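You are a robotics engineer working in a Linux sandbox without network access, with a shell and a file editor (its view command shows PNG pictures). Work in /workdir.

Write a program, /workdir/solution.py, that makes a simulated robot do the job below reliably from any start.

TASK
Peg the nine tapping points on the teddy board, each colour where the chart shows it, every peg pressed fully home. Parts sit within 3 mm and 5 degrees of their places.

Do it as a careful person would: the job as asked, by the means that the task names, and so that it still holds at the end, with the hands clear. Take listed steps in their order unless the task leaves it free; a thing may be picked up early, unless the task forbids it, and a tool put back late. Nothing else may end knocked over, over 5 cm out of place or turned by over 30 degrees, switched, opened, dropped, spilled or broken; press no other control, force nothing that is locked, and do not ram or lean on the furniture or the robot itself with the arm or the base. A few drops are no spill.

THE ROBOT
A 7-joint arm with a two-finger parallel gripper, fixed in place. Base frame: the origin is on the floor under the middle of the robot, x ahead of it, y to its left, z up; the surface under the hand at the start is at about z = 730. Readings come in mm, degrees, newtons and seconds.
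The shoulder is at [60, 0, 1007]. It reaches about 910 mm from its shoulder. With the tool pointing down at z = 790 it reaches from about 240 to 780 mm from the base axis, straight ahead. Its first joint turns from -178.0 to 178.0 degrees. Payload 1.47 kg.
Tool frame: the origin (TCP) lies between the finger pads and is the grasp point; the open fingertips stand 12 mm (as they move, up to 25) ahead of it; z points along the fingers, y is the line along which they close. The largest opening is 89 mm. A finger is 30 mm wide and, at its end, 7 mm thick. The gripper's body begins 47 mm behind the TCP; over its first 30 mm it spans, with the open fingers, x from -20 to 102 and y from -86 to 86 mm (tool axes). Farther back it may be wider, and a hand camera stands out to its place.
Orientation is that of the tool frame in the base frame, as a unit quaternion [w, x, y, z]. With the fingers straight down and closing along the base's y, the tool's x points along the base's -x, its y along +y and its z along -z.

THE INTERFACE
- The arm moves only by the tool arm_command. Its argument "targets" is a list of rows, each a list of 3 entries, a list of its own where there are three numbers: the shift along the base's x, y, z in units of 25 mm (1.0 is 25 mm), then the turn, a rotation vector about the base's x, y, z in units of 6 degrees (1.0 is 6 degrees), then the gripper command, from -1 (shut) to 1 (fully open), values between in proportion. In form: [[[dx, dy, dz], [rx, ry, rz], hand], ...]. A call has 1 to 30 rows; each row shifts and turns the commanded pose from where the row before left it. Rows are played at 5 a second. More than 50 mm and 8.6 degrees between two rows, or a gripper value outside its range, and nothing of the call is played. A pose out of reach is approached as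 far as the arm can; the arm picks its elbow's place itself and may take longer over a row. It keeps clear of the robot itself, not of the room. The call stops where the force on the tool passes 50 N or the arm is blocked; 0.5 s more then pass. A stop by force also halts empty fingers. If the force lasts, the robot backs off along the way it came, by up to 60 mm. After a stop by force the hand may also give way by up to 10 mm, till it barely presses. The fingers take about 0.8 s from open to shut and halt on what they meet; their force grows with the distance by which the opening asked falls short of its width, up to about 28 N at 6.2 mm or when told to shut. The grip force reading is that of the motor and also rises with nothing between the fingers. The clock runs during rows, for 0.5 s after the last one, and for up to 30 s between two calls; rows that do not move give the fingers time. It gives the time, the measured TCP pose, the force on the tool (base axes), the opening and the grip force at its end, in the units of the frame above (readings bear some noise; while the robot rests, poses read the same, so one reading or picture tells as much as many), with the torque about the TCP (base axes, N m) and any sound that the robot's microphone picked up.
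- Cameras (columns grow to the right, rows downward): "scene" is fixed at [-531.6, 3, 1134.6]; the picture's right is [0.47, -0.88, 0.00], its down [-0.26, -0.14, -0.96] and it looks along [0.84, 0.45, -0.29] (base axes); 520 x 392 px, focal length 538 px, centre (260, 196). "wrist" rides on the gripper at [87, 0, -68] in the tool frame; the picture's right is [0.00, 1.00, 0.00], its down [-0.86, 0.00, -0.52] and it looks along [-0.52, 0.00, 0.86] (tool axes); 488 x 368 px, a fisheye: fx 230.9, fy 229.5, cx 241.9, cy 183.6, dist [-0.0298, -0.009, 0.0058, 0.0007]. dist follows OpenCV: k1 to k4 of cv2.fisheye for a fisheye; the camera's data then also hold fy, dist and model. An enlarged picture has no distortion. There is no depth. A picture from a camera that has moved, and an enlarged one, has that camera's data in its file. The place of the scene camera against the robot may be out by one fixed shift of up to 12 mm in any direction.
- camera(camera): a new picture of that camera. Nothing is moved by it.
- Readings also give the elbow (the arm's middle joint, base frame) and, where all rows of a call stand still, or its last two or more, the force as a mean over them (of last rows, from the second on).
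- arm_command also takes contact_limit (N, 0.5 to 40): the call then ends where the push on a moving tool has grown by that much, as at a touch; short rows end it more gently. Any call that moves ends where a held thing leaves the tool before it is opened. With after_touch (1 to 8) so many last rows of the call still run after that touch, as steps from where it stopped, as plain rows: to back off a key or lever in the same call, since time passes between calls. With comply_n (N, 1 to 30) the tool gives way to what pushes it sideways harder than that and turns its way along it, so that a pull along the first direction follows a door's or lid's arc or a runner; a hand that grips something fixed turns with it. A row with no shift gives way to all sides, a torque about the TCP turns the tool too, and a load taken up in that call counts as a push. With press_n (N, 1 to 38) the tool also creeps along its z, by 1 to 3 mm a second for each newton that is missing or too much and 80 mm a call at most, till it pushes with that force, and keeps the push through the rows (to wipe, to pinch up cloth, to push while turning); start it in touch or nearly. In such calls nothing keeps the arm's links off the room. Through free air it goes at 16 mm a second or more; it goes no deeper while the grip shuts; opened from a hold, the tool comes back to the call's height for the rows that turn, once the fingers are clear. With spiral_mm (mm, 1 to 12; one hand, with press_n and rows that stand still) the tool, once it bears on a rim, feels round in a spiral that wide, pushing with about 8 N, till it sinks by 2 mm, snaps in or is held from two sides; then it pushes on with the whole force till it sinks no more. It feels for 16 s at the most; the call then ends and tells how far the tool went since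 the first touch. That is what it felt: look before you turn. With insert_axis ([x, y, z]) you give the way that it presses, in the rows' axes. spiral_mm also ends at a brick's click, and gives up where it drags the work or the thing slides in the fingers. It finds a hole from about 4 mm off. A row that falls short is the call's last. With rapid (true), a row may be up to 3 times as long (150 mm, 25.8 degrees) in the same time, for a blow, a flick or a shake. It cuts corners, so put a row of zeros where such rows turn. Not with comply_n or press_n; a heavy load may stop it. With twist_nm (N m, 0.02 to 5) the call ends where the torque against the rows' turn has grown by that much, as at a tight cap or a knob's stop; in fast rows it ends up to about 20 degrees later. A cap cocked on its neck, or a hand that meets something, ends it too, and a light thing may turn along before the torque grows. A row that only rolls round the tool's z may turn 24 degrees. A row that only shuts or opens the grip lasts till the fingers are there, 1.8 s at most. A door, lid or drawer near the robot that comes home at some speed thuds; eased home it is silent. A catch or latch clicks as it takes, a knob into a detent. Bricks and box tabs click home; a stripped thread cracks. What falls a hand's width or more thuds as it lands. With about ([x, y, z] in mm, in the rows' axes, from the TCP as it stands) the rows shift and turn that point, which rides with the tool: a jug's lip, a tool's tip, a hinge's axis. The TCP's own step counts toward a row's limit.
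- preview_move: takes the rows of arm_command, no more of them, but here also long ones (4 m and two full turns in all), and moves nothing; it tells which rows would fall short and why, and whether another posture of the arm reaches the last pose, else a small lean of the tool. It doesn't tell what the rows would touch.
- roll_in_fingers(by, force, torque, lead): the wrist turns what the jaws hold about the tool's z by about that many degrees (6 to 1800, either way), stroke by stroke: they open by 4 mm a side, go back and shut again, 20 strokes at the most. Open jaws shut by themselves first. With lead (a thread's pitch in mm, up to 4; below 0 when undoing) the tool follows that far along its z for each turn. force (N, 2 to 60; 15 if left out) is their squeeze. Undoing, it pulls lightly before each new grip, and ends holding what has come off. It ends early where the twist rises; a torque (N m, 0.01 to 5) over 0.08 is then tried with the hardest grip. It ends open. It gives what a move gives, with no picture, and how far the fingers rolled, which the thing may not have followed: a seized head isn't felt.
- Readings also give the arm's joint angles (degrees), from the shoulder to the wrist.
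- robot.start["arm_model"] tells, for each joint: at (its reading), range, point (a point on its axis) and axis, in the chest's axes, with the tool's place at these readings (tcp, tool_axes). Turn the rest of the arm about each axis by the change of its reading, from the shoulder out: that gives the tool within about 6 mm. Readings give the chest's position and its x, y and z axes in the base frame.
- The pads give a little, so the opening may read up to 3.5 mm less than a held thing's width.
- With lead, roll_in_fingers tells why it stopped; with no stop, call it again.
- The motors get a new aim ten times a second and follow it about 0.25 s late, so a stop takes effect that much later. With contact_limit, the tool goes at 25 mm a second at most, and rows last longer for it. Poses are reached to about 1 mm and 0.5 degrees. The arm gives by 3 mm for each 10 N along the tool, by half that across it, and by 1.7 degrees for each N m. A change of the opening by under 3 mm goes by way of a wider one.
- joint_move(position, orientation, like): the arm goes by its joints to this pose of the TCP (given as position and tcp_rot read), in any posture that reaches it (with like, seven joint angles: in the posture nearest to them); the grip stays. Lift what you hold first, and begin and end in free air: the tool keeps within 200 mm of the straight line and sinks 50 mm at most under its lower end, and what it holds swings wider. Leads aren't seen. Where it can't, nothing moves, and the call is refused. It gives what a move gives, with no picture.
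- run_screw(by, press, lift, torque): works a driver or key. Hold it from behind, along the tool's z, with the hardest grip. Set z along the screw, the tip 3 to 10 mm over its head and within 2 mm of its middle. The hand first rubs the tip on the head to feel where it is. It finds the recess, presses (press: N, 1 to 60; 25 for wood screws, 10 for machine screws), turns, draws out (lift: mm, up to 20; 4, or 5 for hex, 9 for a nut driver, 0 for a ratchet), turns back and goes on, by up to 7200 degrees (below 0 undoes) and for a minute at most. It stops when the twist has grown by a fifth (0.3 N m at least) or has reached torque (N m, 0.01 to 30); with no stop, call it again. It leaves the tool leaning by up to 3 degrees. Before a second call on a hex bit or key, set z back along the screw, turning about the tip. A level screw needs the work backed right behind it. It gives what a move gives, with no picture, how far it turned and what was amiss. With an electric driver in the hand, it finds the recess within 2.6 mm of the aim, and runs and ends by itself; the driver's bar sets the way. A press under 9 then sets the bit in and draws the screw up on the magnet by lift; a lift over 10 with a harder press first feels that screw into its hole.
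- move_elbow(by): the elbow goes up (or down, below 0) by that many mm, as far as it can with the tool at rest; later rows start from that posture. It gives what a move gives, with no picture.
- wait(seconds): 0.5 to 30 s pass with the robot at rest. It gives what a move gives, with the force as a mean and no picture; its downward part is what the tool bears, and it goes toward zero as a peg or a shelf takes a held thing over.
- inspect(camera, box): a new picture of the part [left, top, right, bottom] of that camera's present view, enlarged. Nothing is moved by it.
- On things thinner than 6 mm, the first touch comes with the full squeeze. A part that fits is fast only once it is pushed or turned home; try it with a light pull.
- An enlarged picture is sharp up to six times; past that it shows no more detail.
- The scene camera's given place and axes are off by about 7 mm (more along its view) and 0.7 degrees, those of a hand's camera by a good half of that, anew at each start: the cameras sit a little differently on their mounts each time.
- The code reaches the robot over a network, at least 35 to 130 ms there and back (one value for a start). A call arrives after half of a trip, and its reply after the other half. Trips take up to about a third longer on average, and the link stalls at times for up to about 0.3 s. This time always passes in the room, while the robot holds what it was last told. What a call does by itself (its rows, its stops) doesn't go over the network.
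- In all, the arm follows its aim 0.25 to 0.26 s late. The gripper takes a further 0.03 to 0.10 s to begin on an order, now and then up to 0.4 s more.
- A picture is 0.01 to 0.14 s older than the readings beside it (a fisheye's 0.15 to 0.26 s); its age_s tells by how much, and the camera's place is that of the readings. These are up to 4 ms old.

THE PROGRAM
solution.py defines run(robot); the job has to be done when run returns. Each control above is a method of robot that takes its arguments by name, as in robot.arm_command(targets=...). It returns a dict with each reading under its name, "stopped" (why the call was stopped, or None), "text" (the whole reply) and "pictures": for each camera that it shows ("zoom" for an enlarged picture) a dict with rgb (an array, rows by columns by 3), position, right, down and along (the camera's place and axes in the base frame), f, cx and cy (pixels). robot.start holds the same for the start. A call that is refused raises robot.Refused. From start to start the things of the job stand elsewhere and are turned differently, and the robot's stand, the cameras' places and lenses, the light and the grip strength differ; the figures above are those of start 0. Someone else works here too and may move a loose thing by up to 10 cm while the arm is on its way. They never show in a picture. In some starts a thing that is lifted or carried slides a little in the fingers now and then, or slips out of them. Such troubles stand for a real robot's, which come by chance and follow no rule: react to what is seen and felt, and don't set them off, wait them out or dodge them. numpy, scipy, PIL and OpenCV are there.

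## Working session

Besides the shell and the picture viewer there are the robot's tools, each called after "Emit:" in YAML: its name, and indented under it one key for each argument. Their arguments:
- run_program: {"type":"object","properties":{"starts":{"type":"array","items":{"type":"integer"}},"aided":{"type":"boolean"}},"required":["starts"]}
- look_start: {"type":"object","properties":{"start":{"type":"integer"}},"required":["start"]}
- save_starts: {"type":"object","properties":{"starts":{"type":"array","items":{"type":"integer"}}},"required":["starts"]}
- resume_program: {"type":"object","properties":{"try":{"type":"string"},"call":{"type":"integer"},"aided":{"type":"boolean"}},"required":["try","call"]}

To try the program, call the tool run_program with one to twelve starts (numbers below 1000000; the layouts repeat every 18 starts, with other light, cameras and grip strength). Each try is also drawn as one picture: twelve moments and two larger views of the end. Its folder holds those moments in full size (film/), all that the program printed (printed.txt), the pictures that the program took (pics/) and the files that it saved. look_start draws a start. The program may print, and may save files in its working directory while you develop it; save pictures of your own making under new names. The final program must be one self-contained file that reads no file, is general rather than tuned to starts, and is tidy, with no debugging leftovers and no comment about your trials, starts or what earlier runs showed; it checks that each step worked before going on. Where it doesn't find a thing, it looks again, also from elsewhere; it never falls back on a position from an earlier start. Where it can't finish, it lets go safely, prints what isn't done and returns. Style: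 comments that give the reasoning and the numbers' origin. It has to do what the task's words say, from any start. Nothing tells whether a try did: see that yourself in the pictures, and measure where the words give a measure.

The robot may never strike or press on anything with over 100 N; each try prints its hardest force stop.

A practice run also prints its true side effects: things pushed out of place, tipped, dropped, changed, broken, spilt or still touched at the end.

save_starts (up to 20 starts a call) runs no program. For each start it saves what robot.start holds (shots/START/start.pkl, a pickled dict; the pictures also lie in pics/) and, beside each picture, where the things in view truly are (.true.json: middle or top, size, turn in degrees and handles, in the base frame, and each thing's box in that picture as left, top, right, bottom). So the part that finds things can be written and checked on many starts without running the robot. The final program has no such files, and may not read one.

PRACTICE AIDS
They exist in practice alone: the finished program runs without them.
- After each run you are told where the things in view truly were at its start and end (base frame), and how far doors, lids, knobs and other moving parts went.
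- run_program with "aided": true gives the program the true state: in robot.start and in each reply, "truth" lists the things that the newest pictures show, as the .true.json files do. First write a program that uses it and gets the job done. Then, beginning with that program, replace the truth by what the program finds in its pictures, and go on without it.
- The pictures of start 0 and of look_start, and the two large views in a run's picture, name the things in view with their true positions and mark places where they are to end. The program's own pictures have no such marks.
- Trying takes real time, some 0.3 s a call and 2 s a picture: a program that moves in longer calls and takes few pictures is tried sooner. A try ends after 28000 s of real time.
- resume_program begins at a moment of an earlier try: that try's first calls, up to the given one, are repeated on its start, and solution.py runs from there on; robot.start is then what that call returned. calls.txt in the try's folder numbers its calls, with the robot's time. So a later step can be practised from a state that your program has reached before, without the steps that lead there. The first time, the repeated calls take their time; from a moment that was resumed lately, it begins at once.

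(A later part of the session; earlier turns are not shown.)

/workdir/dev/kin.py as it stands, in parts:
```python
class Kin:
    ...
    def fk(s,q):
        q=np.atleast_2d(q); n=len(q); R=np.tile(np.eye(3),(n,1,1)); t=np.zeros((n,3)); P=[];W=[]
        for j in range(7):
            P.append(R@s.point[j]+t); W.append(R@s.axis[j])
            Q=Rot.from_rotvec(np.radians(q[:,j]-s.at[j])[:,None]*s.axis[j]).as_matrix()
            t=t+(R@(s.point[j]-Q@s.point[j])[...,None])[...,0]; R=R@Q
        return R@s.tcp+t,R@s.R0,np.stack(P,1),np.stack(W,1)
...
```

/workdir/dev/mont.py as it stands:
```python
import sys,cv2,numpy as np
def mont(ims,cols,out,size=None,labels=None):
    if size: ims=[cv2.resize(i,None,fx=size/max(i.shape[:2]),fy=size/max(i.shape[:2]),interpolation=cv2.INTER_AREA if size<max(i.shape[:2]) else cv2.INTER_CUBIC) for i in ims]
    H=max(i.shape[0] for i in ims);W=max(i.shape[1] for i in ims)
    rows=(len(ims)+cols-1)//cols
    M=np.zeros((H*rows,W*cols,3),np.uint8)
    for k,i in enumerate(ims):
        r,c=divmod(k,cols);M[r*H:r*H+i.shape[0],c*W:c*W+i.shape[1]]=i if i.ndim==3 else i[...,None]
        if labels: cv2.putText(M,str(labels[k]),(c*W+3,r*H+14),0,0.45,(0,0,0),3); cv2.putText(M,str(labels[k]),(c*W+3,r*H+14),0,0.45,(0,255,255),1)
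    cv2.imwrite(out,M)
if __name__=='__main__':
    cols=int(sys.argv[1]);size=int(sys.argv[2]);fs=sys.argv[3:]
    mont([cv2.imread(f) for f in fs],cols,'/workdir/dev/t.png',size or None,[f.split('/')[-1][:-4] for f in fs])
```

View /workdir/dev/t.png

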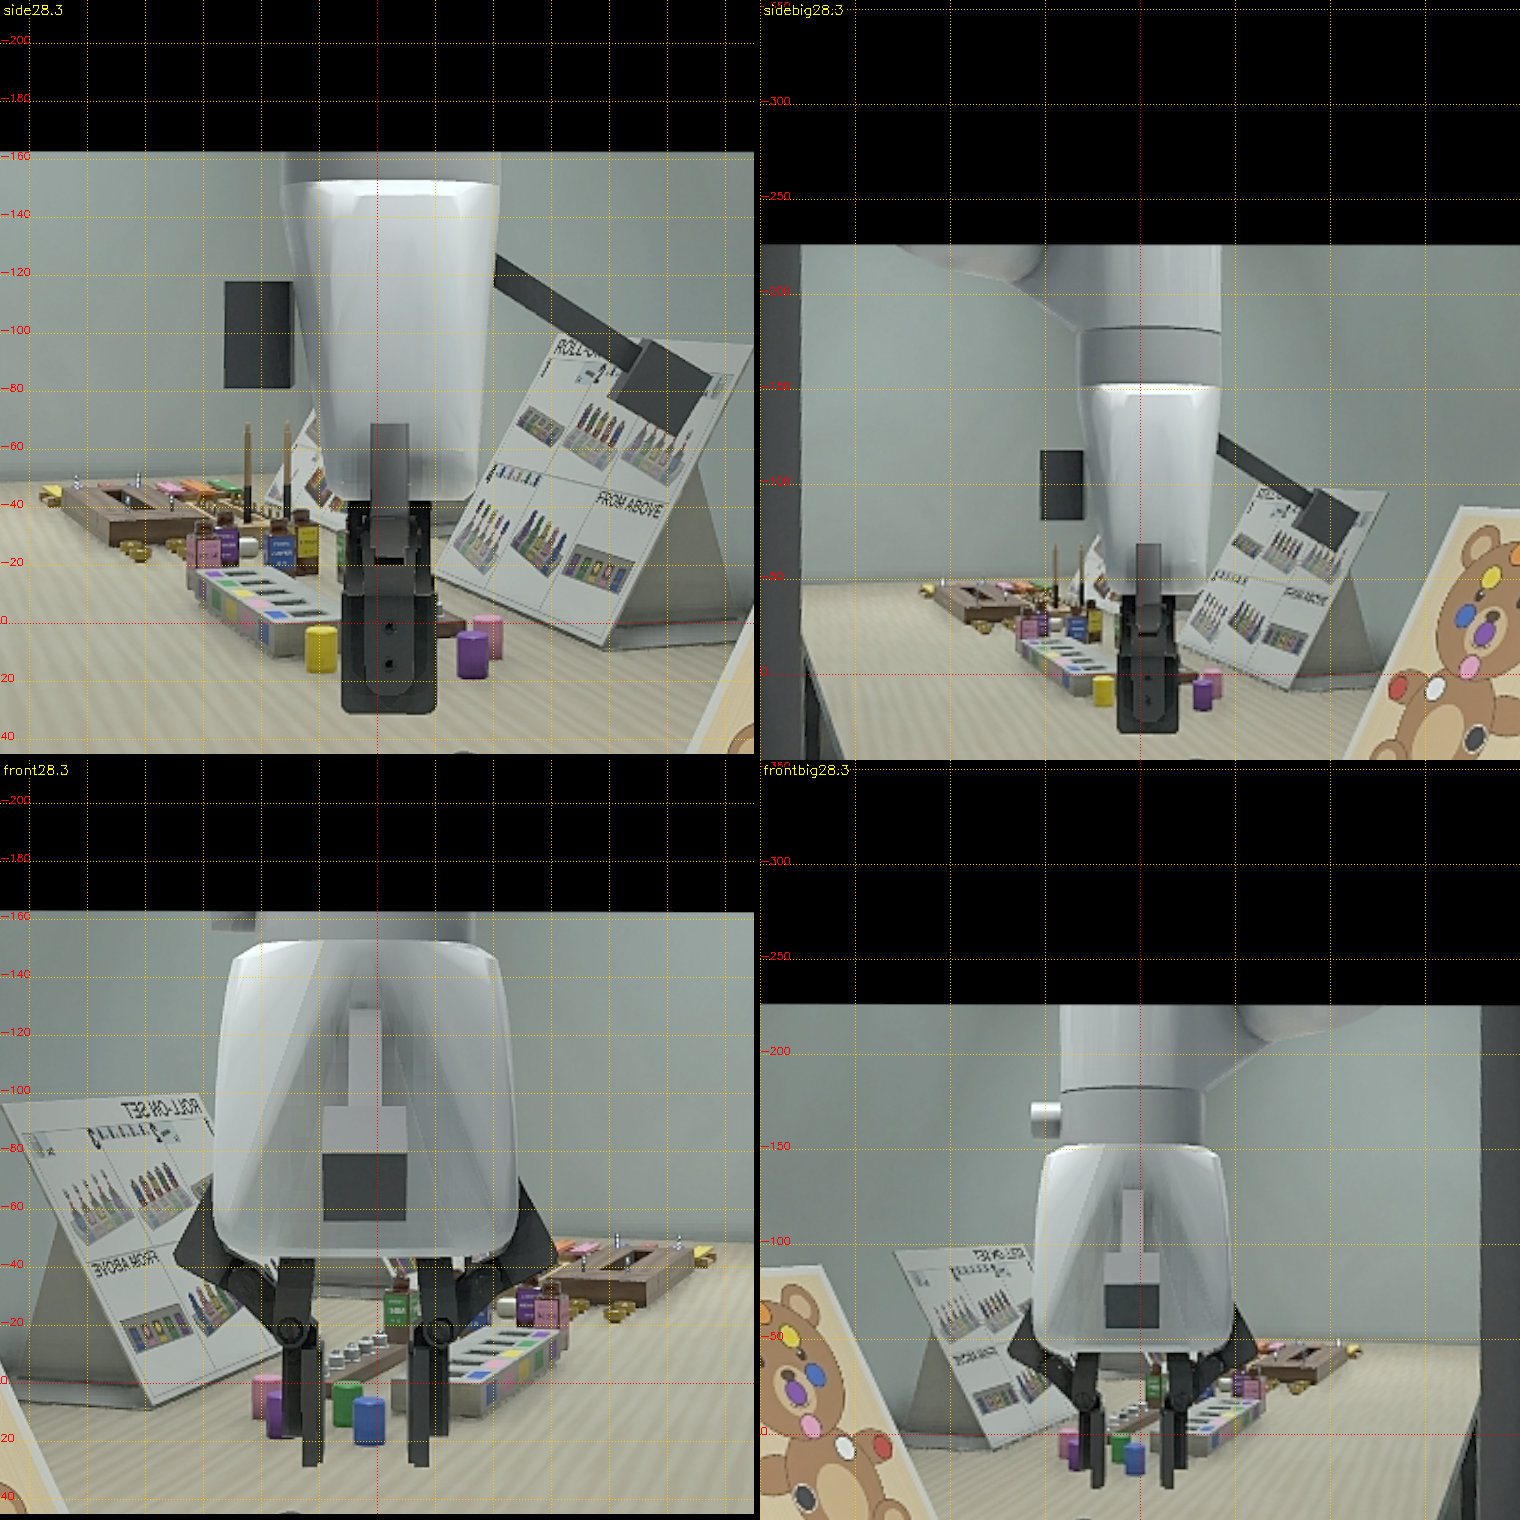

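```bash
mkdir -p /workdir/dev/src; cd /workdir/dev/src; cat > 00_head.py <<'E'
"""Peg the nine tapping points of the teddy board as the chart shows them.

The hand camera is calibrated on the board's white rings, the chart is read,
and each peg is found, measured, gripped by its head and pressed in till it
snaps.  Grips and paths are picked by a search against a model of the hand
and of what stands on the table.  Units: mm, degrees, newtons; base frame.
"""
from collections import namedtuple

import cv2
import numpy as np
from scipy.optimize import least_squares, linear_sum_assignment, minimize
from scipy.spatial.transform import Rotation

# ----------------------------------------------------------------- the things
# Sizes as measured in rectified pictures.  Board axes: origin in the middle of
# its top, y toward the bear's head, z up.
TABLE_Z = 730.0                     # from the task; refined by the calibration
BOARD = np.array([220.0, 300.0, 27.0])
STRIP = np.array([44.0, 230.0, 20.0])
POINTS = {
    "top of the head": (0.0, 113.0), "eyebrow": (-25.0, 84.0),
    "side of the eye": (57.5, 63.0), "under the eye": (-37.0, 39.5),
    "under the nose": (0.0, 26.0), "chin": (0.0, -10.0),
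    "collarbone": (-33.0, -40.0), "side of the paw": (-88.0, -50.0),
    "under the arm": (47.0, -74.0)}
HEAD_R, HEAD_L, STEM_R, STEM_L = 9.0, 22.0, 5.25, 14.0
TIP = HEAD_L / 2 + STEM_L           # from the middle of the head to the stem's end
CHART_W, CHART_H, CHART_LEAN = 420.0, 297.0, 27.0

X, Y, UP = np.eye(3)
FINGERS_DOWN = np.diag([-1.0, 1.0, -1.0])

# A peg is the middle of its head and the unit axis from there to its stem.
Peg = namedtuple("Peg", "head axis")
Box = namedtuple("Box", "middle axes half")


class Trouble(Exception):
    """A step did not work; the caller looks again and tries anew."""


# ------------------------------------------------------------------- geometry
def norm(v):
    return np.sqrt((v * v).sum(-1))


def unit(v):
    v = np.asarray(v, float)
    return v / np.maximum(norm(v), 1e-9)[..., None]


def dot(a, b):
    return (a * b).sum(-1)


def angle(a, b):
    """Angle between unit vectors."""
    return np.degrees(np.arccos(np.clip(dot(a, b), -1, 1)))


def rotation(vector):
    """Rotation matrices from rotation vectors in degrees."""
    return Rotation.from_rotvec(np.array(vector, float), degrees=True).as_matrix()


def turn(axis, degrees):
    return rotation(np.multiply.outer(degrees, axis))


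def turn_between(start, end):
    """Rotation vector, in base axes, from one orientation to another."""
    return Rotation.from_matrix(end @ np.swapaxes(start, -1, -2)).as_rotvec(degrees=True)


def apply(matrices, vectors):
    return (matrices @ np.asarray(vectors, float)[..., None])[..., 0]


def across(axis):
    """Two unit vectors square to an axis and to each other, the first level."""
    first = unit(np.cross(UP, axis) + 1e-7 * np.cross(X, axis))
    return first, np.cross(axis, first)


def grid(*ranges):
    """All combinations of the given values, one array for each range."""
    return [a.ravel() for a in np.meshgrid(*[np.asarray(r, float) for r in ranges], indexing="ij")]


def orientation(lean, spin):
    """Tool orientation: fingers down, spun about the vertical, then leant."""
    return rotation(lean) @ turn(UP, spin) @ FINGERS_DOWN


def lean_and_spin(tool):
    lean = unit(np.cross(-UP, tool[:, 2])) * angle(-UP, tool[:, 2])
    level = rotation(-lean) @ tool @ FINGERS_DOWN
    return lean, np.degrees(np.arctan2(level[1, 0], level[0, 0]))


def beyond(value, low, high):
    """How far a value lies outside a range."""
    return np.maximum(0, np.maximum(low - value, value - high))


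E
cat > 10_arm.py <<'E'
# -------------------------------------------------------------------- the arm
FULL_GAP = 89.0
ROW_MM, ROW_DEG = 45.0, 8.2         # a little under the limits of a row


class Arm:
    """Moves the robot, and tells in closed form which poses it can take."""

    def __init__(self, robot):
        self.robot, self.reading = robot, robot.start
        self.grip = 2 * self.gap / FULL_GAP - 1
        self.snapped = False
        model = robot.start["arm_model"]
        point, axis = np.array(model["point"]), unit(model["axis"])
        self.shoulder = (np.array(robot.start["chest position"])
                         + point[1] @ np.array(robot.start["chest axes"]))
        upper, fore = point[3] - point[1], point[4] - point[3]
        hand = np.array(model["tcp"]) - point[4]
        self.upper, self.fore = norm(upper), norm(fore)
        # Both long links stand at an angle to their roll axes.
        self.upper_kink, self.fore_kink = angle(unit(upper), axis[2]), angle(unit(fore), axis[4])
        self.hand_along, self.hand_aside = hand @ axis[6], norm(np.cross(hand, axis[6]))

    @property
    def place(self):
        return np.array(self.reading["position"], float)

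    @property
    def tool(self):
        w, x, y, z = self.reading["tcp_rot"]
        return Rotation.from_quat([x, y, z, w]).as_matrix()

    @property
    def gap(self):
        return self.reading["finger_gap"]

    @property
    def force(self):
        return np.array(self.reading.get("mean force", self.reading["contact_force"]), float)

    def joints(self, places, tools):
        """Joint angles with the elbow straight up (third joint at zero).

        The wrist lies beside the tool's axis, on the side that the forearm
        comes from, so wrist and forearm are found in turns.  A pose out of
        reach comes out with the elbow fully stretched.
        """
        z = tools[:, :, 2]
        behind = places - self.hand_along * z - self.shoulder
        forearm = unit(behind * [1, 1, 0])
        for _ in range(8):
            aside = unit(forearm - dot(forearm, z)[:, None] * z)
            wrist = behind - self.hand_aside * aside
            span, out = norm(wrist), unit(wrist * [1, 1, 0])
            bend = np.arccos(np.clip((span ** 2 - self.upper ** 2 - self.fore ** 2)
                                     / (2 * self.upper * self.fore), -1, 1))
            rise = np.arctan2(self.fore * np.sin(bend), self.upper + self.fore * np.cos(bend))
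            q2 = angle(unit(wrist), UP) - np.degrees(rise) - self.upper_kink
            q4 = np.degrees(bend) + self.upper_kink + self.fore_kink
            pitch = np.radians(q2 + q4)[:, None]
            forearm = out * np.sin(pitch) + UP * np.cos(pitch)

        def about(axis, a, b):
            return np.degrees(np.arctan2(dot(np.cross(a, b), axis), dot(a, b)))

        return np.stack([about(UP, X, out), q2, 0 * q2, q4,
                         about(forearm, np.cross(UP, out), np.cross(forearm, z)),
                         angle(forearm, z), about(z, aside, tools[:, :, 0])], 1)

    def strain(self, places, tools):
        """Cost of the postures: 0 at ease, infinite near a joint's end, a
        stretched elbow (23 degrees) or a straight wrist."""
        q1, q2, _, q4, q5, q6, q7 = self.joints(places, tools).T
        cost = ((beyond(q4, 62, 155) / 14) ** 2 + (beyond(q6, 35, 130) / 16) ** 2
                + (beyond(q5, -50, 50) / 45) ** 2 + (beyond(q7, -100, 100) / 45) ** 2)
        unfit = (beyond(q1, -165, 165) + beyond(q2, -100, 105) + beyond(q4, 38, 174)
                 + beyond(q5, -115, 115) + beyond(q6, 14, 160) + beyond(q7, -158, 158))
        return np.where(unfit > 0, np.inf, cost)

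    def sweep(self, start, end):
        """Poses a row apart from one pose to another.  The spin goes the way
        round that never points the camera at the shoulder, for there the last
        joint has its end."""
        leans, spins = [], []
        for place, tool in (start, end):
            lean, spin = lean_and_spin(tool)
            away = place - self.shoulder
            heading = np.degrees(np.arctan2(away[1], away[0]))
            leans.append(lean)
            spins.append(heading - (heading - spin) % 360)
        turning = abs(spins[1] - spins[0]) + norm(leans[1] - leans[0])
        rows = int(max(norm(end[0] - start[0]) / ROW_MM, turning / ROW_DEG)) + 1
        part = np.arange(1, rows + 1) / rows
        return (start[0] + np.outer(part, end[0] - start[0]),
                orientation(leans[0] + np.outer(part, leans[1] - leans[0]),
                            spins[0] + part * (spins[1] - spins[0])))

    def play(self, shifts, turns, rest=1, **options):
        """Plays rows, then some of rest; tells whether all of them ran."""
        rows = [[[float(v) for v in s / 25], [float(v) for v in t / 6], self.grip]
                for s, t in zip(shifts, turns)] + [[[0, 0, 0], [0, 0, 0], self.grip]] * rest
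        for first in range(0, len(rows), 30):
            self.reading = self.robot.arm_command(targets=rows[first:first + 30], **options)
            self.snapped |= "snap" in self.reading["text"]
            if self.reading["stopped"]:
                return False
        return True

    def follow(self, places, tools, **options):
        return self.play(np.diff(np.vstack([self.place, places]), axis=0),
                         turn_between(np.concatenate([[self.tool], tools[:-1]]), tools), **options)

    def shift(self, by, turning=np.zeros(3), step=20.0, **options):
        rows = int(max(norm(by) / step, norm(turning) / ROW_DEG)) + 1
        return self.play([by / rows] * rows, [turning / rows] * rows, **options)

    def move(self, place, tool, **options):
        return self.shift(place - self.place, turn_between(self.tool, tool), **options)

    def settle(self, place, tool):
        """Friction leaves a pose up to 1 mm off; small steps take most of it out."""
        for _ in range(3):
            if norm(place - self.place) < 0.5 and norm(turn_between(self.tool, tool)) < 0.6:
                break
            self.shift(0.8 * (place - self.place), 0.8 * turn_between(self.tool, tool))

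    def aim_fingers(self, gap):
        """Sets the opening for the rows that follow."""
        self.grip = float(np.clip(2 * gap / FULL_GAP - 1, -1, 1))

    def set_fingers(self, gap):
        self.aim_fingers(gap)
        self.play([], [], rest=3)

    def raise_elbow(self):
        """In free air: goes back to the posture that the plans assume, where
        the robot has drifted from it or began in another."""
        wanted = self.joints(self.place[None], self.tool[None])[0]
        if np.abs(wanted - self.reading["joint angles"]).max() < 40:
            return
        x, y, z, w = (float(v) for v in Rotation.from_matrix(self.tool).as_quat())
        try:
            self.reading = self.robot.joint_move(
                position=self.place.tolist(), orientation=[w, x, y, z], like=wanted.tolist())
        except self.robot.Refused:
            pass                    # the present posture still works, if less well


E
cat > 20_space.py <<'E'
# ------------------------------------------------------------ room to move in
FINGER_END, FINGER_HALF = 25.0, 15.0    # the nearly shut fingers, in tool axes
HAND_CAMERA = np.array([87.0, 0.0, -68.0])


def hand_shape(gap):
    """The hand as balls (x, y, z, radius) in tool axes, after the task's
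    figures and pictures of it from the front and the side.  The pads, which
    work closest to other things, are points along their edges."""
    inner = gap / 2
    half = [(x, inner + y, FINGER_END, 0) for x in np.linspace(-13.5, 13.5, 10) for y in (0, 7)]
    half += [(x, inner + y, z, 0) for x in (-FINGER_HALF, FINGER_HALF) for y in (0, 7)
             for z in (23.5, 20.5, 17, 13, 9, 4, -2, -8, -14)]
    half += [(x, inner + 11, z, 0) for x in (-8, 0, 8) for z in (15, 7, -2, -12)]
    half += [(x, inner + 7, z, 7) for x in (-9, 9) for z in (-22, -33)]     # knuckle
    half += [(0, inner + 24, -39, 12), (0, inner + 43, -50, 10)]            # linkage
    half += [(x, y, -59, 14) for x in (-10, 15) for y in (13, 39)]          # body
    half += [(0, 22, -90, 34), (0, 18, -125, 39)]
    half += [(-52, y, z, 5) for y in (5, 15) for z in (-89, -103, -117)]    # box at its back
    half += [(x, 7, z, 9) for x, z in ((84, -82), (96, -75), (104, -88), (91, -95))]  # camera
    half = np.array(half, float)
    # The camera's bracket, the flange, and the wrist in whichever way it points.
    middle = [(65, 0, -108, 12), (0, 0, -170, 55), (0, 0, -247, 120)]
    return np.vstack([half, half * [1, -1, 1, 1], middle])


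def peg_shape(peg):
    """A peg as balls."""
    return np.array([[*(peg.head + s * peg.axis), r] for s, r in
                     ((-2, HEAD_R), (2, HEAD_R), (14, STEM_R), (TIP - STEM_R, STEM_R))])


def box_distance(points, box):
    out = np.abs((points - box.middle) @ box.axes) - box.half
    return norm(np.maximum(out, 0)) + np.minimum(out.max(-1), 0)


def peg_distance(points, peg):
    offset = points - peg.head
    along = offset @ peg.axis
    radial = np.sqrt(np.maximum(dot(offset, offset) - along ** 2, 0))
    nearest = np.inf
    for middle, half, radius in ((0, HEAD_L / 2, HEAD_R), (TIP - STEM_L / 2, STEM_L / 2, STEM_R)):
        a, b = np.abs(along - middle) - half, radial - radius
        nearest = np.minimum(nearest, np.hypot(np.maximum(a, 0), np.maximum(b, 0))
                             + np.minimum(np.maximum(a, b), 0))
    return nearest


class Table:
    """What is known to stand on the table."""

    def __init__(self, origin, yaw):
        self.set_board(origin, yaw)
        self.chart = None           # Box
        self.clutter = []           # Boxes: the strips and other low things
        self.pegs = {}              # colour: Peg, loose or in the board

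    def set_board(self, origin, yaw):
        self.origin, self.yaw, self.axes = np.array(origin, float), yaw, turn(UP, yaw)
        self.z = self.origin[2] - BOARD[2]

    def at(self, x, y, z=0.0):
        """Base coordinates of board coordinates."""
        return self.origin + np.stack(np.broadcast_arrays(x, y, z), -1) @ self.axes.T

    def on_board(self, points):
        """Board coordinates of base coordinates."""
        return (points - self.origin) @ self.axes

    def boxes(self):
        # The charts of this table and its wall begin some way behind the board.
        # Till the chart is found, that limit is drawn at the board's very edge.
        limit = 170 if self.chart is None else 360
        back = Box(self.at(0, limit + 500), self.axes, np.array([2000, 500, 2000]))
        board = Box(self.at(0, 0, -BOARD[2] / 2), self.axes, BOARD / 2)
        return [board, back] + self.clutter + ([self.chart] if self.chart else [])

    def clearance(self, places, tools, shape, without=(), far=40.0):
        """Least distance, up to `far`, from a shape at each pose to anything."""
        points = (places[:, None] + shape[:, :3] @ np.swapaxes(tools, 1, 2)).reshape(-1, 3)
        radius = np.tile(shape[:, 3], len(places))
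        foot = points[:, 2] - radius
        room = np.minimum(foot - self.z, far)
        for box in self.boxes():
            near = np.flatnonzero(foot < box.middle[2] + np.abs(box.axes[2]) @ box.half + far)
            room[near] = np.minimum(room[near], box_distance(points[near], box) - radius[near])
        low = np.flatnonzero(foot < self.origin[2] + HEAD_L + STEM_L + far)
        for colour, peg in self.pegs.items():
            if colour not in without:
                near = low[norm(points[low] - peg.head) < far + TIP + radius[low]]
                room[near] = np.minimum(room[near], peg_distance(points[near], peg) - radius[near])
        return room.reshape(len(places), -1).min(1)

    def hidden(self, eyes, target, without=()):
        """For each eye, whether something stands between it and a point."""
        ways = unit(eyes - target)
        probe = np.array([[0, 0, s, 0] for s in (12, 20, 30, 42, 56, 80, 120)], float)
        tools = np.stack([*across(ways), ways], -1)
        return self.clearance(np.tile(target, (len(eyes), 1)), tools, probe, without) < 4


def find_path(arm, table, goal, shape, without=()):
    """Rows from the present pose to a goal: straight if that is clear, else
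    higher up, else by way of the open space over the board's near half."""
    start = (arm.place, arm.tool)
    ends = table.clearance(np.array([start[0], goal[0]]), np.array([start[1], goal[1]]), shape, without)
    wanted = min(14.0, ends.min() - 1)
    routes = []
    for rise in (0, 25, 60, 120):
        first, last = (start[0] + rise * UP, start[1]), (goal[0] + rise * UP, goal[1])
        routes.append([first, last])
        for x, y in ((0, -40), (-130, -90), (130, -90), (0, -170)):
            between = table.at(x, y)
            between[2] = max(first[0][2], last[0][2])
            routes.append([first, (between, start[1]), (between, goal[1]), last])
            halfway = arm.sweep(first, last)[1]
            routes.append([first, (between, halfway[len(halfway) // 2]), last])
    best = None
    for route in routes:
        stops = [start] + route + [goal]
        legs = [arm.sweep(a, b) for a, b in zip(stops, stops[1:])
                if norm(a[0] - b[0]) + norm(a[1] - b[1]).sum() > 1e-6] or [arm.sweep(start, goal)]
        places, tools = (np.concatenate(part) for part in zip(*legs))
        # Rows lie up to 45 mm apart, so two more poses between them are checked.
        before = np.vstack([start[0], places[:-1]])
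        room = min(table.clearance(places + part * (before - places), tools, shape, without).min()
                   for part in (0, 1 / 3, 2 / 3))
        # The robot may start in a pose that the plans would avoid: such rows
        # count only once it has left them.
        unfit = np.isinf(arm.strain(places, tools))
        if np.isinf(arm.strain(start[0][None], start[1][None])[0]):
            unfit &= np.cumsum(~unfit) > 0
        fault = max(0, wanted - room) + 2 * unfit.sum()
        if room > min(3.0, wanted) and (best is None or fault < best[0]):
            best = (fault, places, tools)
            if fault == 0:
                break
    if best is None:
        raise Trouble("no clear path")
    return best[1:]


def travel(arm, table, place, tool, held=None, without=()):
    """Takes the hand, and the peg that it may hold (in tool axes), to a pose."""
    shape = hand_shape(max(arm.gap, (arm.grip + 1) * FULL_GAP / 2))
    if held is not None:
        shape = np.vstack([shape, peg_shape(held)])
    for _ in range(2):
        if not arm.follow(*find_path(arm, table, (place, tool), shape, without), rest=2):
            raise Trouble("stopped on the way: " + str(arm.reading["stopped"]))
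        if norm(arm.place - place) < 5 and norm(turn_between(arm.tool, tool)) < 3:
            return
        if table.clearance(arm.place[None], arm.tool[None], shape, without)[0] > 30:
            arm.raise_elbow()
    raise Trouble("the arm fell short of its pose")


def find_view(arm, table, target, distance, prefer, without=(), spread=0.0):
    """A pose from which the hand camera sees a point from that distance.

    prefer(rays, tools) gives the cost of looking along each ray.  The part of
    the picture that the fingers leave free reaches from 36 degrees behind the
    tool's z to 13 before it; `spread` degrees of it are kept round the point.
    """
    size, heading = grid((15, 30, 45), range(0, 360, 45))
    leans = np.vstack([np.zeros(3), size[:, None] * turn(UP, heading)[:, :, 0]])
    bearings = np.unique(np.clip([-26, -12, 2], min(-12, spread - 36), max(-12, 13 - spread)))
    lean, spin, bearing = grid(range(len(leans)), range(0, 360, 15), bearings)
    tools = orientation(leans[lean.astype(int)], spin)
    rays = apply(tools, turn(Y, bearing)[:, :, 2])
    places = target - distance * rays - apply(tools, HAND_CAMERA)
    cost = (arm.strain(places, tools) + prefer(rays, tools)
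            + norm(turn_between(arm.tool, tools)) / 90 + norm(places - arm.place) / 400)
    order = np.argsort(cost)[:np.isfinite(cost).sum()]
    for first in range(0, len(order), 100):
        some = order[first:first + 100]
        good = table.clearance(places[some], tools[some], hand_shape(30)) > 18
        good &= ~table.hidden(target - distance * rays[some], target, without)
        if good.any():
            return places[some[good][0]], tools[some[good][0]]
    raise Trouble("no pose to look from")


def along(ray, slack=12.0):
    """A preference for views along a ray."""
    return lambda rays, tools: (angle(rays, unit(ray)) / slack) ** 2


E
cat > 30_camera.py <<'E'
# ------------------------------------------------------------------- pictures
class View:
    """A picture and its camera.  `mount` corrects the camera's given place
    and axes: a shift and a rotation vector, both in its own axes."""

    def __init__(self, picture, mount=np.zeros(6)):
        self.picture, self.rgb = picture, picture["rgb"].astype(np.float32)
        self.size = np.array(self.rgb.shape[1::-1])
        self.focal = np.array([picture["f"], picture.get("fy", picture["f"])])
        # OpenCV counts from the middle of the first pixel, the robot from its corner.
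        self.centre = np.array([picture["cx"], picture["cy"]]) - 0.5
        self.set_mount(mount)

    def set_mount(self, mount):
        given = np.stack([unit(self.picture[k]) for k in ("right", "down", "along")], 1)
        self.eye = np.array(self.picture["position"]) + given @ mount[:3]
        self.axes = given @ rotation(mount[3:])

    def pixels(self, points):
        local = (points - self.eye) @ self.axes
        if self.picture.get("model") == "fisheye":
            off = np.arctan2(norm(local[..., :2]), local[..., 2])
            bent = off * np.polyval([*self.picture["dist"][::-1], 1], np.minimum(off, 1.3) ** 2)
            flat = unit(local[..., :2]) * bent[..., None]
        else:
            flat = local[..., :2] / np.maximum(local[..., 2:], 1e-3)
        return self.centre + self.focal * flat

    def covers(self, pixels, margin=0):
        return ((pixels >= margin) & (pixels <= self.size - 1 - margin)).all(-1)

    def sample(self, pixels, image=None):
        """Colours at an array of pixels with two leading axes."""
        return cv2.remap(self.rgb if image is None else image,
                         np.clip(pixels, -9, 9999).astype(np.float32), None,
                         cv2.INTER_LINEAR, borderMode=cv2.BORDER_REPLICATE)

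    def box(self, points):
        """The square of the picture that holds these points."""
        pixels = self.pixels(points)
        low, high = np.clip(pixels.min(0), 0, self.size), np.clip(pixels.max(0), 0, self.size)
        half = np.clip((high - low).max() / 2, 30, self.size.min() / 2)
        middle = np.clip((low + high) / 2, half, self.size - half)
        return [float(v) for v in (*(middle - half), *(middle + half))]


class Eyes:
    """Takes the hand camera's pictures."""

    def __init__(self, robot, arm):
        self.robot, self.arm, self.mount = robot, arm, np.zeros(6)
        # The start picture, carried along with the tool, tells where a point
        # will appear, which spares a whole picture before each enlarged one.
        self.guide = View(robot.start["pictures"]["wrist"])
        self.guide_pose = (arm.place, arm.tool)

    def whole(self, camera="wrist"):
        picture = self.robot.camera(camera=camera)["pictures"][camera]
        return View(picture, self.mount if camera == "wrist" else np.zeros(6))

    def enlarged(self, middle, radius):
        """An enlarged picture of a ball."""
        local = (middle - self.arm.place) @ self.arm.tool
        rim = local + radius * np.vstack([(a, -a) for a in across(unit(local - HAND_CAMERA))])
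        box = self.guide.box(self.guide_pose[0] + rim @ self.guide_pose[1].T)
        return View(self.robot.inspect(camera="wrist", box=box)["pictures"]["zoom"], self.mount)


E
cd /workdir; cat > dev/collect.py <<'E'
import pickle, json
def run(robot):
    arm=Arm(robot); eyes=Eyes(robot,arm); log=[]
    T={}
    def upd(o):
        for t in o.get('truth',[]): T[t['name']+('' if t['name']!='peg strip' else str(round(t['centre'][0]/150))+str(round(t['centre'][1]/150)))]=t
    upd(robot.start)
    b=T['teddy board']; table=Table([*b['centre'][:2],757],b['yaw'])
    def go(name,target,dist,prefer,radius,whole=False,**kw):
        try:
            p,R=find_view(arm,table,target,dist,prefer,**kw); travel(arm,table,p,R)
        except Trouble as e:
            print(name,'TROUBLE',e); return None
        q=arm.joints(arm.place[None],arm.tool[None])[0]
        if np.abs(q-arm.reading['joint angles']).max()>25: print(name,q.round(),arm.reading['joint angles'])
        v=eyes.enlarged(target,radius); upd(arm.reading)
        log.append(dict(name=name,pic=v.picture,p=arm.place,R=arm.tool,truth=dict(T),t=arm.reading['time_s']))
        if whole: log.append(dict(name=name+'_whole',pic=eyes.whole().picture,p=arm.place,R=arm.tool,truth=dict(T)))
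        return unit(target-v.eye)
    arm.aim_fingers(0)
    arm.raise_elbow()
    seen=[]
    def cal(rays,tools):
        c=(beyond(angle(rays,-UP),0,30)/8)**2
        for R in seen: c=c+(beyond(norm(turn_between(R,tools)),80,999)/20)**2+(beyond(angle(tools[:,:,2],R[:,2]),25,999)/12)**2
        return c
    for i in range(3):
        go('board%d'%i,table.at(-5,18),290,cal,125,whole=i==0,spread=20); seen.append(arm.tool)
    ch=T.get('points chart')
    go('chart',table.at(-60,290,110),340,along(table.axes@[0,0.75,-0.66],20),230,whole=True,spread=24)
    ch=T.get('points chart')
    if ch:
        A=turn(UP,ch['yaw']); foot=np.array([*ch['centre'][:2],730])-A[:,1]*96.5; B=A@turn(X,-CHART_LEAN)
        table.chart=Box(foot+B@[0,50,150],B,np.array([210,50,150.]))
    else: print('no chart')
    quads=[(-165,-100),(-165,100),(180,100),(180,-100)]
    for i,(x,y) in enumerate(quads):
        for j,s in enumerate((-1,1)):
            go('survey%d%d'%(i,j),table.at(x,y,-10),290,along(table.axes@[0,0.36*s,-1]),150,spread=24)
    upd(arm.reading)
    for n,t in T.items():
        if n.endswith(' peg'): table.pegs[n]=Peg(np.array(t['centre'])+[0,0,7 if t['tilt']<10 else 0],-UP)
    for n in sorted(table.pegs,key=lambda n:np.arctan2(*table.on_board(table.pegs[n].head)[:2])):
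        rs=[]
        def close(rays,tools):
            c=(beyond(angle(rays,-UP),22,38)/6)**2
            for r in rs: c=c+(beyond(angle(rays,r),45,999)/8)**2
            return c
        for j in range(2):
            r=go(n+str(j),np.array(T[n]['centre']),170,close,42,without=(n,),spread=12)
            if r is not None: rs.append(r)
    pickle.dump(dict(start=robot.start,log=log),open('log.pkl','wb'))
E
cat dev/src/{00,10,20,30}*.py dev/collect.py > solution.py; cat > dev/t1.py <<'E'
import sys,pickle,time; sys.path.insert(0,'dev'); sys.path.insert(0,'.')
from solution import *
import base
Rot=Rotation
exec(open('dev/kin.py').read())
class R: start=pickle.load(open('shots/17/start.pkl','rb'))
arm=Arm(R);k=Kin(R.start)
rng=np.random.default_rng(0)
q=rng.uniform([-90,-20,0,40,-90,15,-150],[90,70,0,170,90,130,150],(1000,7))
p,Rr,_,_=k.fk(q); t=time.time();q2=arm.joints(p,Rr);print(time.time()-t,np.percentile(np.abs(q2-q).max(1),[50,90,95,99]))
table=Table([350,460,757],0);t=time.time()
g=find_view(arm,table,table.at(0,0),290,along(-UP));print(time.time()-t,g)
print(len(find_path(arm,table,g,hand_shape(30))[0]),time.time()-t)
E
python3 dev/t1.py
```

```text
0.0027952194213867188 [0.02639374 0.12895385 0.71893704 9.64175078]
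0.013214349746704102 (array([434.10912684, 411.43957298, 978.82333984]), array([[-0.8660254,  0.5      ,  0.       ],
       [ 0.5      ,  0.8660254,  0.       ],
       [ 0.       ,  0.       , -1.       ]]))
5 0.018694400787353516
```

Emit:
run_program:
  starts: [13,16,11]
  aided: true

```text
start 13: the program ran to its end; ended at 71 s after 59 calls; force stops 0; side effects: none; picture: runs/008_start13/film.png
truly, at the start (base frame, mm): teddy board middle [400.0, 460.0, 743.0], turned 0.0 degrees; red peg middle [563.0, 300.0, 748.0], turned 167.0 degrees; orange peg middle [274.0, 474.0, 747.0], turned -16.0 degrees; yellow peg middle [612.0, 527.0, 748.0], turned -110.0 degrees; green peg middle [179.0, 355.0, 748.0], turned -149.0 degrees; blue peg middle [324.0, 272.0, 748.0], turned -75.0 degrees; purple peg middle [649.0, 381.0, 748.0], turned 162.0 degrees; pink peg middle [555.0, 611.0, 748.0], turned 46.0 degrees; white peg middle [191.0, 436.0, 748.0], turned -50.0 degrees; black peg middle [231.0, 321.0, 748.0], turned 153.0 degrees; peg strip middle [238.0, 480.0, 740.0], turned -1.0 degrees
truly, at the end (base frame, mm): teddy board middle [400.0, 460.0, 743.0], turned 0.0 degrees; red peg middle [563.0, 300.0, 748.0], turned 167.0 degrees; orange peg middle [274.0, 474.0, 747.0], turned -16.0 degrees; yellow peg middle [612.0, 527.0, 748.0], turned -110.0 degrees; green peg middle [179.0, 355.0, 748.0], turned -149.0 degrees; blue peg middle [324.0, 272.0, 748.0], turned -75.0 degrees; purple peg middle [649.0, 381.0, 748.0], turned 162.0 degrees; pink peg middle [555.0, 611.0, 748.0], turned 46.0 degrees; white peg middle [191.0, 436.0, 748.0], turned -50.0 degrees; black peg middle [231.0, 321.0, 748.0], turned 153.0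 degrees; peg strip middle [572.0, 480.0, 740.0], turned 0.0 degrees; flashcards middle [715.0, 395.0, 738.0], turned 6.0 degrees; pocket pad middle [720.0, 500.0, 739.0], turned 180.0 degrees; mailer left inner wall middle [821.0, 413.0, 731.0], turned to 0.0 degrees (shut 90.0, open 0.0); peg strip middle [238.0, 480.0, 740.0], turned -1.0 degrees; mailer left front ear middle [898.0, 321.0, 731.0], turned to -0.0 degrees (shut 90.0, open 0.0)
truly, parts that move: mailer left inner wall turns from 90 (shut) to 0 (open) degrees: 0 at the start, 0 to 0 on the way, 0 at the end; mailer left outer wall turns from 90 (shut) to 0 (open) degrees: 0 at the start, 0 to 0 on the way, 0 at the end; mailer left front ear turns from 90 (shut) to 0 (open) degrees: -0 at the start, -0 to -0 on the way, -0 at the end
chart TROUBLE no pose to look from
survey21 [ 33.  30.   0.  91.  35.  47. -63.] [6.5, 33.8, 33.6, 92.9, 11.0, 41.4, -49.5]
blue peg0 [ 24.   4.   0. 140.  35.  53. -77.] [-1.3, 4.3, 25.2, 140.6, 33.4, 52.2, -75.7]
blue peg1 [ 55.  -4.  -0. 146. -22.  43. -19.] [6.6, -6.9, 48.2, 146.7, -14.3, 41.5, -24.3]
black peg0 [ 70. -12.  -0. 150. -18.  49.  -8.] [19.7, -19.0, 50.6, 151.0, 1.1, 47.1, -22.7]
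black peg1 [ 41.   5.   0. 134.  21.  66. -47.] [11.0, 5.3, 30.0, 134.3, 18.3, 65.3, -44.7]
green peg0 [ 46.  -3.  -0. 143.  24.  64. -44.] [13.5, -4.0, 32.6, 142.7, 25.9, 65.3, -45.5]
green peg1 [ 75.   5.   0. 132.  -5.  58.   3.] [27.1, 7.2, 48.0, 132.1, -10.8, 58.4, 7.4]
white peg0 [ 76.  12.   0. 120.  -4.  63.   3.] [31.6, 17.0, 46.6, 119.6, -16.5, 64.5, 12.6]
white peg1 [ 58.  -3.  -0. 149.  52.  38. -45.] [15.2, -3.9, 42.5, 149.0, 54.5, 40.3, -46.7]
orange peg0 [ 50.   5.   0. 141.  47.  42. -48.] [11.5, 5.6, 38.4, 141.3, 43.6, 40.2, -45.4]
orange peg1 [ 58.  24.   0. 108.  15.  58. -26.] [30.6, 26.9, 30.9, 108.3, -0.7, 56.4, -15.1]
pink peg1 [ 45.  44.   0.  87.  40.  34. -30.] [16.4, 50.4, 36.5, 89.3, -8.2, 27.4, -1.4]
yellow peg0 [ 36.  41.   0.  89.  41.  38. -40.] [4.0, 49.5, 39.9, 91.8, -6.3, 30.8, -11.7]
red peg0 [ 25.  22.   0. 114.  22.  39. -22.] [0.1, 24.6, 26.4, 114.3, 5.0, 37.2, -10.2]

start 16: the program ran to its end; ended at 75 s after 59 calls; force stops 0; side effects: none; picture: runs/008_start16/film.png
truly, at the start (base frame, mm): teddy board middle [350.0, 460.0, 743.0], turned 0.0 degrees; red peg middle [586.0, 358.0, 748.0], turned -114.0 degrees; orange peg middle [189.0, 341.0, 748.0], turned 34.0 degrees; yellow peg middle [581.0, 510.0, 748.0], turned 103.0 degrees; green peg middle [414.0, 652.0, 748.0], turned -92.0 degrees; blue peg middle [209.0, 460.0, 748.0], turned 170.0 degrees; purple peg middle [485.0, 644.0, 748.0], turned 85.0 degrees; pink peg middle [513.0, 314.0, 748.0], turned -175.0 degrees; white peg middle [94.0, 564.0, 738.0], turned -109.0 degrees; black peg middle [157.0, 291.0, 748.0], turned -108.0 degrees; peg strip middle [178.0, 480.0, 740.0], turned 0.0 degrees
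truly, at the end (base frame, mm): teddy board middle [350.0, 460.0, 743.0], turned 0.0 degrees; red peg middle [586.0, 358.0, 748.0], turned -114.0 degrees; orange peg middle [189.0, 341.0, 748.0], turned 34.0 degrees; yellow peg middle [581.0, 510.0, 748.0], turned 103.0 degrees; green peg middle [414.0, 652.0, 748.0], turned -92.0 degrees; blue peg middle [209.0, 460.0, 748.0], turned 170.0 degrees; purple peg middle [485.0, 644.0, 748.0], turned 85.0 degrees; pink peg middle [513.0, 314.0, 748.0], turned -175.0 degrees; white peg middle [94.0, 564.0, 738.0], turned -109.0 degrees; black peg middle [157.0, 291.0, 748.0], turned -108.0 degrees; flashcards middle [665.0, 395.0, 738.0], turned 6.0 degrees; peg strip middle [522.0, 480.0, 740.0], turned 0.0 degrees; pocket pad middle [670.0, 500.0, 739.0], turned 180.0 degrees; mailer left inner wall middle [771.0, 413.0, 731.0], turned to 0.0 degrees (shut 90.0, open 0.0); mailer left front ear middle [848.0, 321.0, 731.0], turned to -0.0 degrees (shut 90.0, open 0.0); balm tin middle [675.0, 585.0, 739.0], turned 0.0 degrees
truly, parts that move: mailer left inner wall turns from 90 (shut) to 0 (open) degrees: 0 at the start, 0 to 0 on the way, 0 at the end; mailer left outer wall turns from 90 (shut) to 0 (open) degrees: 0 at the start, 0 to 0 on the way, 0 at the end; mailer left front ear turns from 90 (shut) to 0 (open) degrees: -0 at the start, -0 to -0 on the way, -0 at the end
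chart TROUBLE no pose to look from
survey10 [ 88.  35.   0.  70. -11.  86.  60.] [69.8, 37.6, 29.2, 69.3, -26.8, 89.8, 68.9]
survey11 [ 87.   4.   0. 118. -14.  47. 110.] [60.4, 5.0, 26.9, 117.6, -16.9, 47.9, 112.4]
survey21 [ 37.  21.   0. 104.  37.  41. -63.] [-1.1, 27.6, 43.3, 105.8, 9.1, 35.1, -45.7]
black peg0 [ 59. -14.  -0. 155.  18.  48. -29.] [12.7, -19.9, 47.0, 154.0, 34.2, 54.5, -41.9]
black peg1 [ 80. -12.  -0. 153. -16.  49. -28.] [19.2, -25.9, 63.1, 152.9, 13.8, 48.8, -52.0]
orange peg0 [ 74.  -9.  -0. 145. -17.  52. -35.] [8.3, -20.7, 65.5, 145.8, 7.1, 50.3, -53.4]
orange peg1 [ 46.   4.   0. 137.  24.  63. -60.] [-1.4, 5.9, 47.3, 136.9, 19.3, 61.8, -56.1]
blue peg0 [ 50.  16.   0. 120.  25.  66. -54.] [7.8, 22.4, 45.5, 120.8, 9.1, 62.0, -41.7]
blue peg1 [ 67.  23.   0. 107.   6.  63. -57.] [28.8, 30.8, 43.7, 106.8, -15.9, 65.0, -41.0]
white peg0 [ 79.  31.   0.  95.   9.  67. -46.] [44.5, 39.2, 43.3, 94.1, -17.5, 68.9, -28.4]
white peg1 [ 92.  28.   0. 105. -20.  50. -60.] [56.2, 35.4, 42.2, 102.7, -45.1, 59.8, -44.6]
green peg0 [  62.   49.    0.   72.   -6.   45. -100.] [38.5, 55.5, 38.1, 69.3, -43.8, 53.5, -82.4]
green peg1 [ 46.  56.   0.  62.  33.  65. -74.] [22.2, 64.8, 45.0, 63.5, -11.2, 60.4, -54.2]
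purple peg0 [ 41.  55.   0.  63.  33.  68. -48.] [19.5, 61.5, 39.6, 64.5, -4.7, 62.9, -31.1]
purple peg1 [ 57.  52.   0.  66.  -4.  47. -46.] [40.2, 56.1, 28.1, 64.4, -32.8, 51.8, -33.1]
yellow peg0 [ 43.  43.   0.  82.   1.  39. -63.] [20.9, 47.8, 30.0, 81.0, -30.2, 43.2, -45.9]
yellow peg1 [  29.   45.    0.   85.   41.   42. -120.] [-7.1, 58.5, 48.5, 86.7, -20.3, 36.0, -84.8]
red peg0 [ 32.  40.   0.  82.   0.  58. -88.] [6.7, 46.1, 36.6, 80.9, -28.6, 62.6, -72.1]
red peg1 [  14.   56.    0.   63.   26.   80. -100.] [-8.6, 62.7, 40.8, 63.4, -9.1, 76.5, -83.8]
pink peg0 [  12.   39.    0.   93.   27.   69. -107.] [-23.7, 49.3, 46.0, 93.4, -8.3, 64.6, -84.9]
pink peg1 [ 29.  37.   0.  86.   7.  70. -79.] [-0.4, 43.8, 40.0, 85.8, -19.3, 72.4, -63.0]

start 11: the program ran to its end; ended at 72 s after 59 calls; force stops 0; side effects: none; picture: runs/008_start11/film.png
truly, at the start (base frame, mm): teddy board middle [350.0, 560.0, 743.0], turned 0.0 degrees; red peg middle [508.0, 406.0, 748.0], turned -149.0 degrees; orange peg middle [186.0, 401.0, 748.0], turned 160.0 degrees; yellow peg middle [567.0, 509.0, 748.0], turned -132.0 degrees; green peg middle [216.0, 740.0, 748.0], turned 62.0 degrees; blue peg middle [126.0, 644.0, 748.0], turned -139.0 degrees; purple peg middle [575.0, 617.0, 739.0], turned -91.0 degrees; pink peg middle [597.0, 599.0, 748.0], turned -108.0 degrees; white peg middle [126.0, 389.0, 748.0], turned 166.0 degrees; black peg middle [221.0, 542.0, 739.0], turned 90.0 degrees; peg strip middle [178.0, 580.0, 740.0], turned 0.0 degrees
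truly, at the end (base frame, mm): teddy board middle [350.0, 560.0, 743.0], turned 0.0 degrees; red peg middle [508.0, 406.0, 748.0], turned -149.0 degrees; orange peg middle [186.0, 401.0, 748.0], turned 160.0 degrees; yellow peg middle [602.0, 556.0, 739.0], turned 143.0 degrees; blue peg middle [126.0, 644.0, 748.0], turned -139.0 degrees; purple peg middle [575.0, 617.0, 739.0], turned -91.0 degrees; pink peg middle [597.0, 599.0, 748.0], turned -108.0 degrees; white peg middle [126.0, 389.0, 748.0], turned 166.0 degrees; black peg middle [221.0, 542.0, 739.0], turned 90.0 degrees; flashcards middle [665.0, 495.0, 738.0], turned 6.0 degrees; peg strip middle [518.0, 586.0, 740.0], turned 0.0 degrees; pocket pad middle [670.0, 600.0, 739.0], turned 180.0 degrees; mailer left inner wall middle [771.0, 513.0, 731.0], turned to 0.0 degrees (shut 90.0, open 0.0); mailer left wall top middle [805.0, 513.0, 731.0], turned to 0.0 degrees (shut 90.0, open 0.0); balm tin middle [675.0, 685.0, 739.0], turned 0.0 degrees; mailer left front ear middle [848.0, 421.0, 731.0], turned to -0.0 degrees (shut 90.0, open 0.0)
truly, parts that move: mailer left inner wall turns from 90 (shut) to 0 (open) degrees: 0 at the start, 0 to 0 on the way, 0 at the end; mailer left outer wall turns from 90 (shut) to 0 (open) degrees: 0 at the start, 0 to 0 on the way, 0 at the end; mailer left front ear turns from 90 (shut) to 0 (open) degrees: -0 at the start, -0 to -0 on the way, -0 at the end; mailer left wall top turns from 90 (shut) to 0 (open) degrees: 0 at the start, 0 to 0 on the way, 0 at the end
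board2 [ 56.   3.   0. 127.  34.  29.  -1.] [81.9, 3.7, -25.9, 126.8, 37.2, 29.7, -2.9]
chart TROUBLE no pose to look from
survey11 [ 88.  24.   0.  92. -12.  54. 109.] [112.4, 26.4, -30.3, 92.1, 4.0, 53.2, 99.1]
white peg1 [101.  -7.  -0. 150. -39.  51.  25.] [74.7, -8.0, 26.1, 149.9, -35.2, 49.2, 21.6]
blue peg0 [ 78.  48.   0.  65.   9.  80. -29.] [61.9, 50.7, 27.2, 65.0, -11.5, 80.4, -19.3]
blue peg1 [ 71.  24.   0. 120.  53.  34. -79.] [25.7, 32.6, 46.6, 124.0, 13.2, 21.7, -51.7]
green peg0 [ 66.  46.   0.  81.  39.  48. -64.] [41.6, 51.8, 34.3, 82.8, 3.2, 41.2, -45.1]
purple peg1 [  41.   54.    0.   76.   66.   36. -101.] [8.9, 65.6, 45.7, 81.3, -1.5, 19.8, -64.9]
pink peg0 [ 35.  54.   0.  71.  37.  43. -95.] [10.3, 61.3, 38.0, 72.5, -10.3, 38.2, -71.0]
yellow peg1 [  32.   51.    0.   77.   39.   42. -101.] [4.4, 59.0, 39.0, 79.2, -9.0, 35.9, -75.1]
red peg0 [  21.   53.    0.   72.   41.   80. -101.] [-7.7, 62.9, 46.1, 74.7, 1.6, 70.8, -81.2]
red peg1 [ 41.  32.   0.  95.  -0.  53. -64.] [14.6, 36.6, 32.5, 94.3, -23.0, 55.9, -50.3]
```

```bash
cd /workdir; ls runs; cat > dev/showlog.py <<'E'
import sys,pickle; sys.path.insert(0,'dev')
from mont import mont
L=pickle.load(open(sys.argv[1]+'/log.pkl','rb'))['log']
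import re
L=[e for e in L if re.search(sys.argv[2],e['name'])]
mont([e['pic']['rgb'][:,:,::-1] for e in L],int(sys.argv[3]),'dev/t.png',int(sys.argv[4]),[e['name'] for e in L])
E
python3 dev/showlog.py runs/*_start13 'board|chart|survey' 5 330
```

```text
002_start17
004_start17
005_start1
006_start9
007_start21
008_start11
008_start13
008_start16
```

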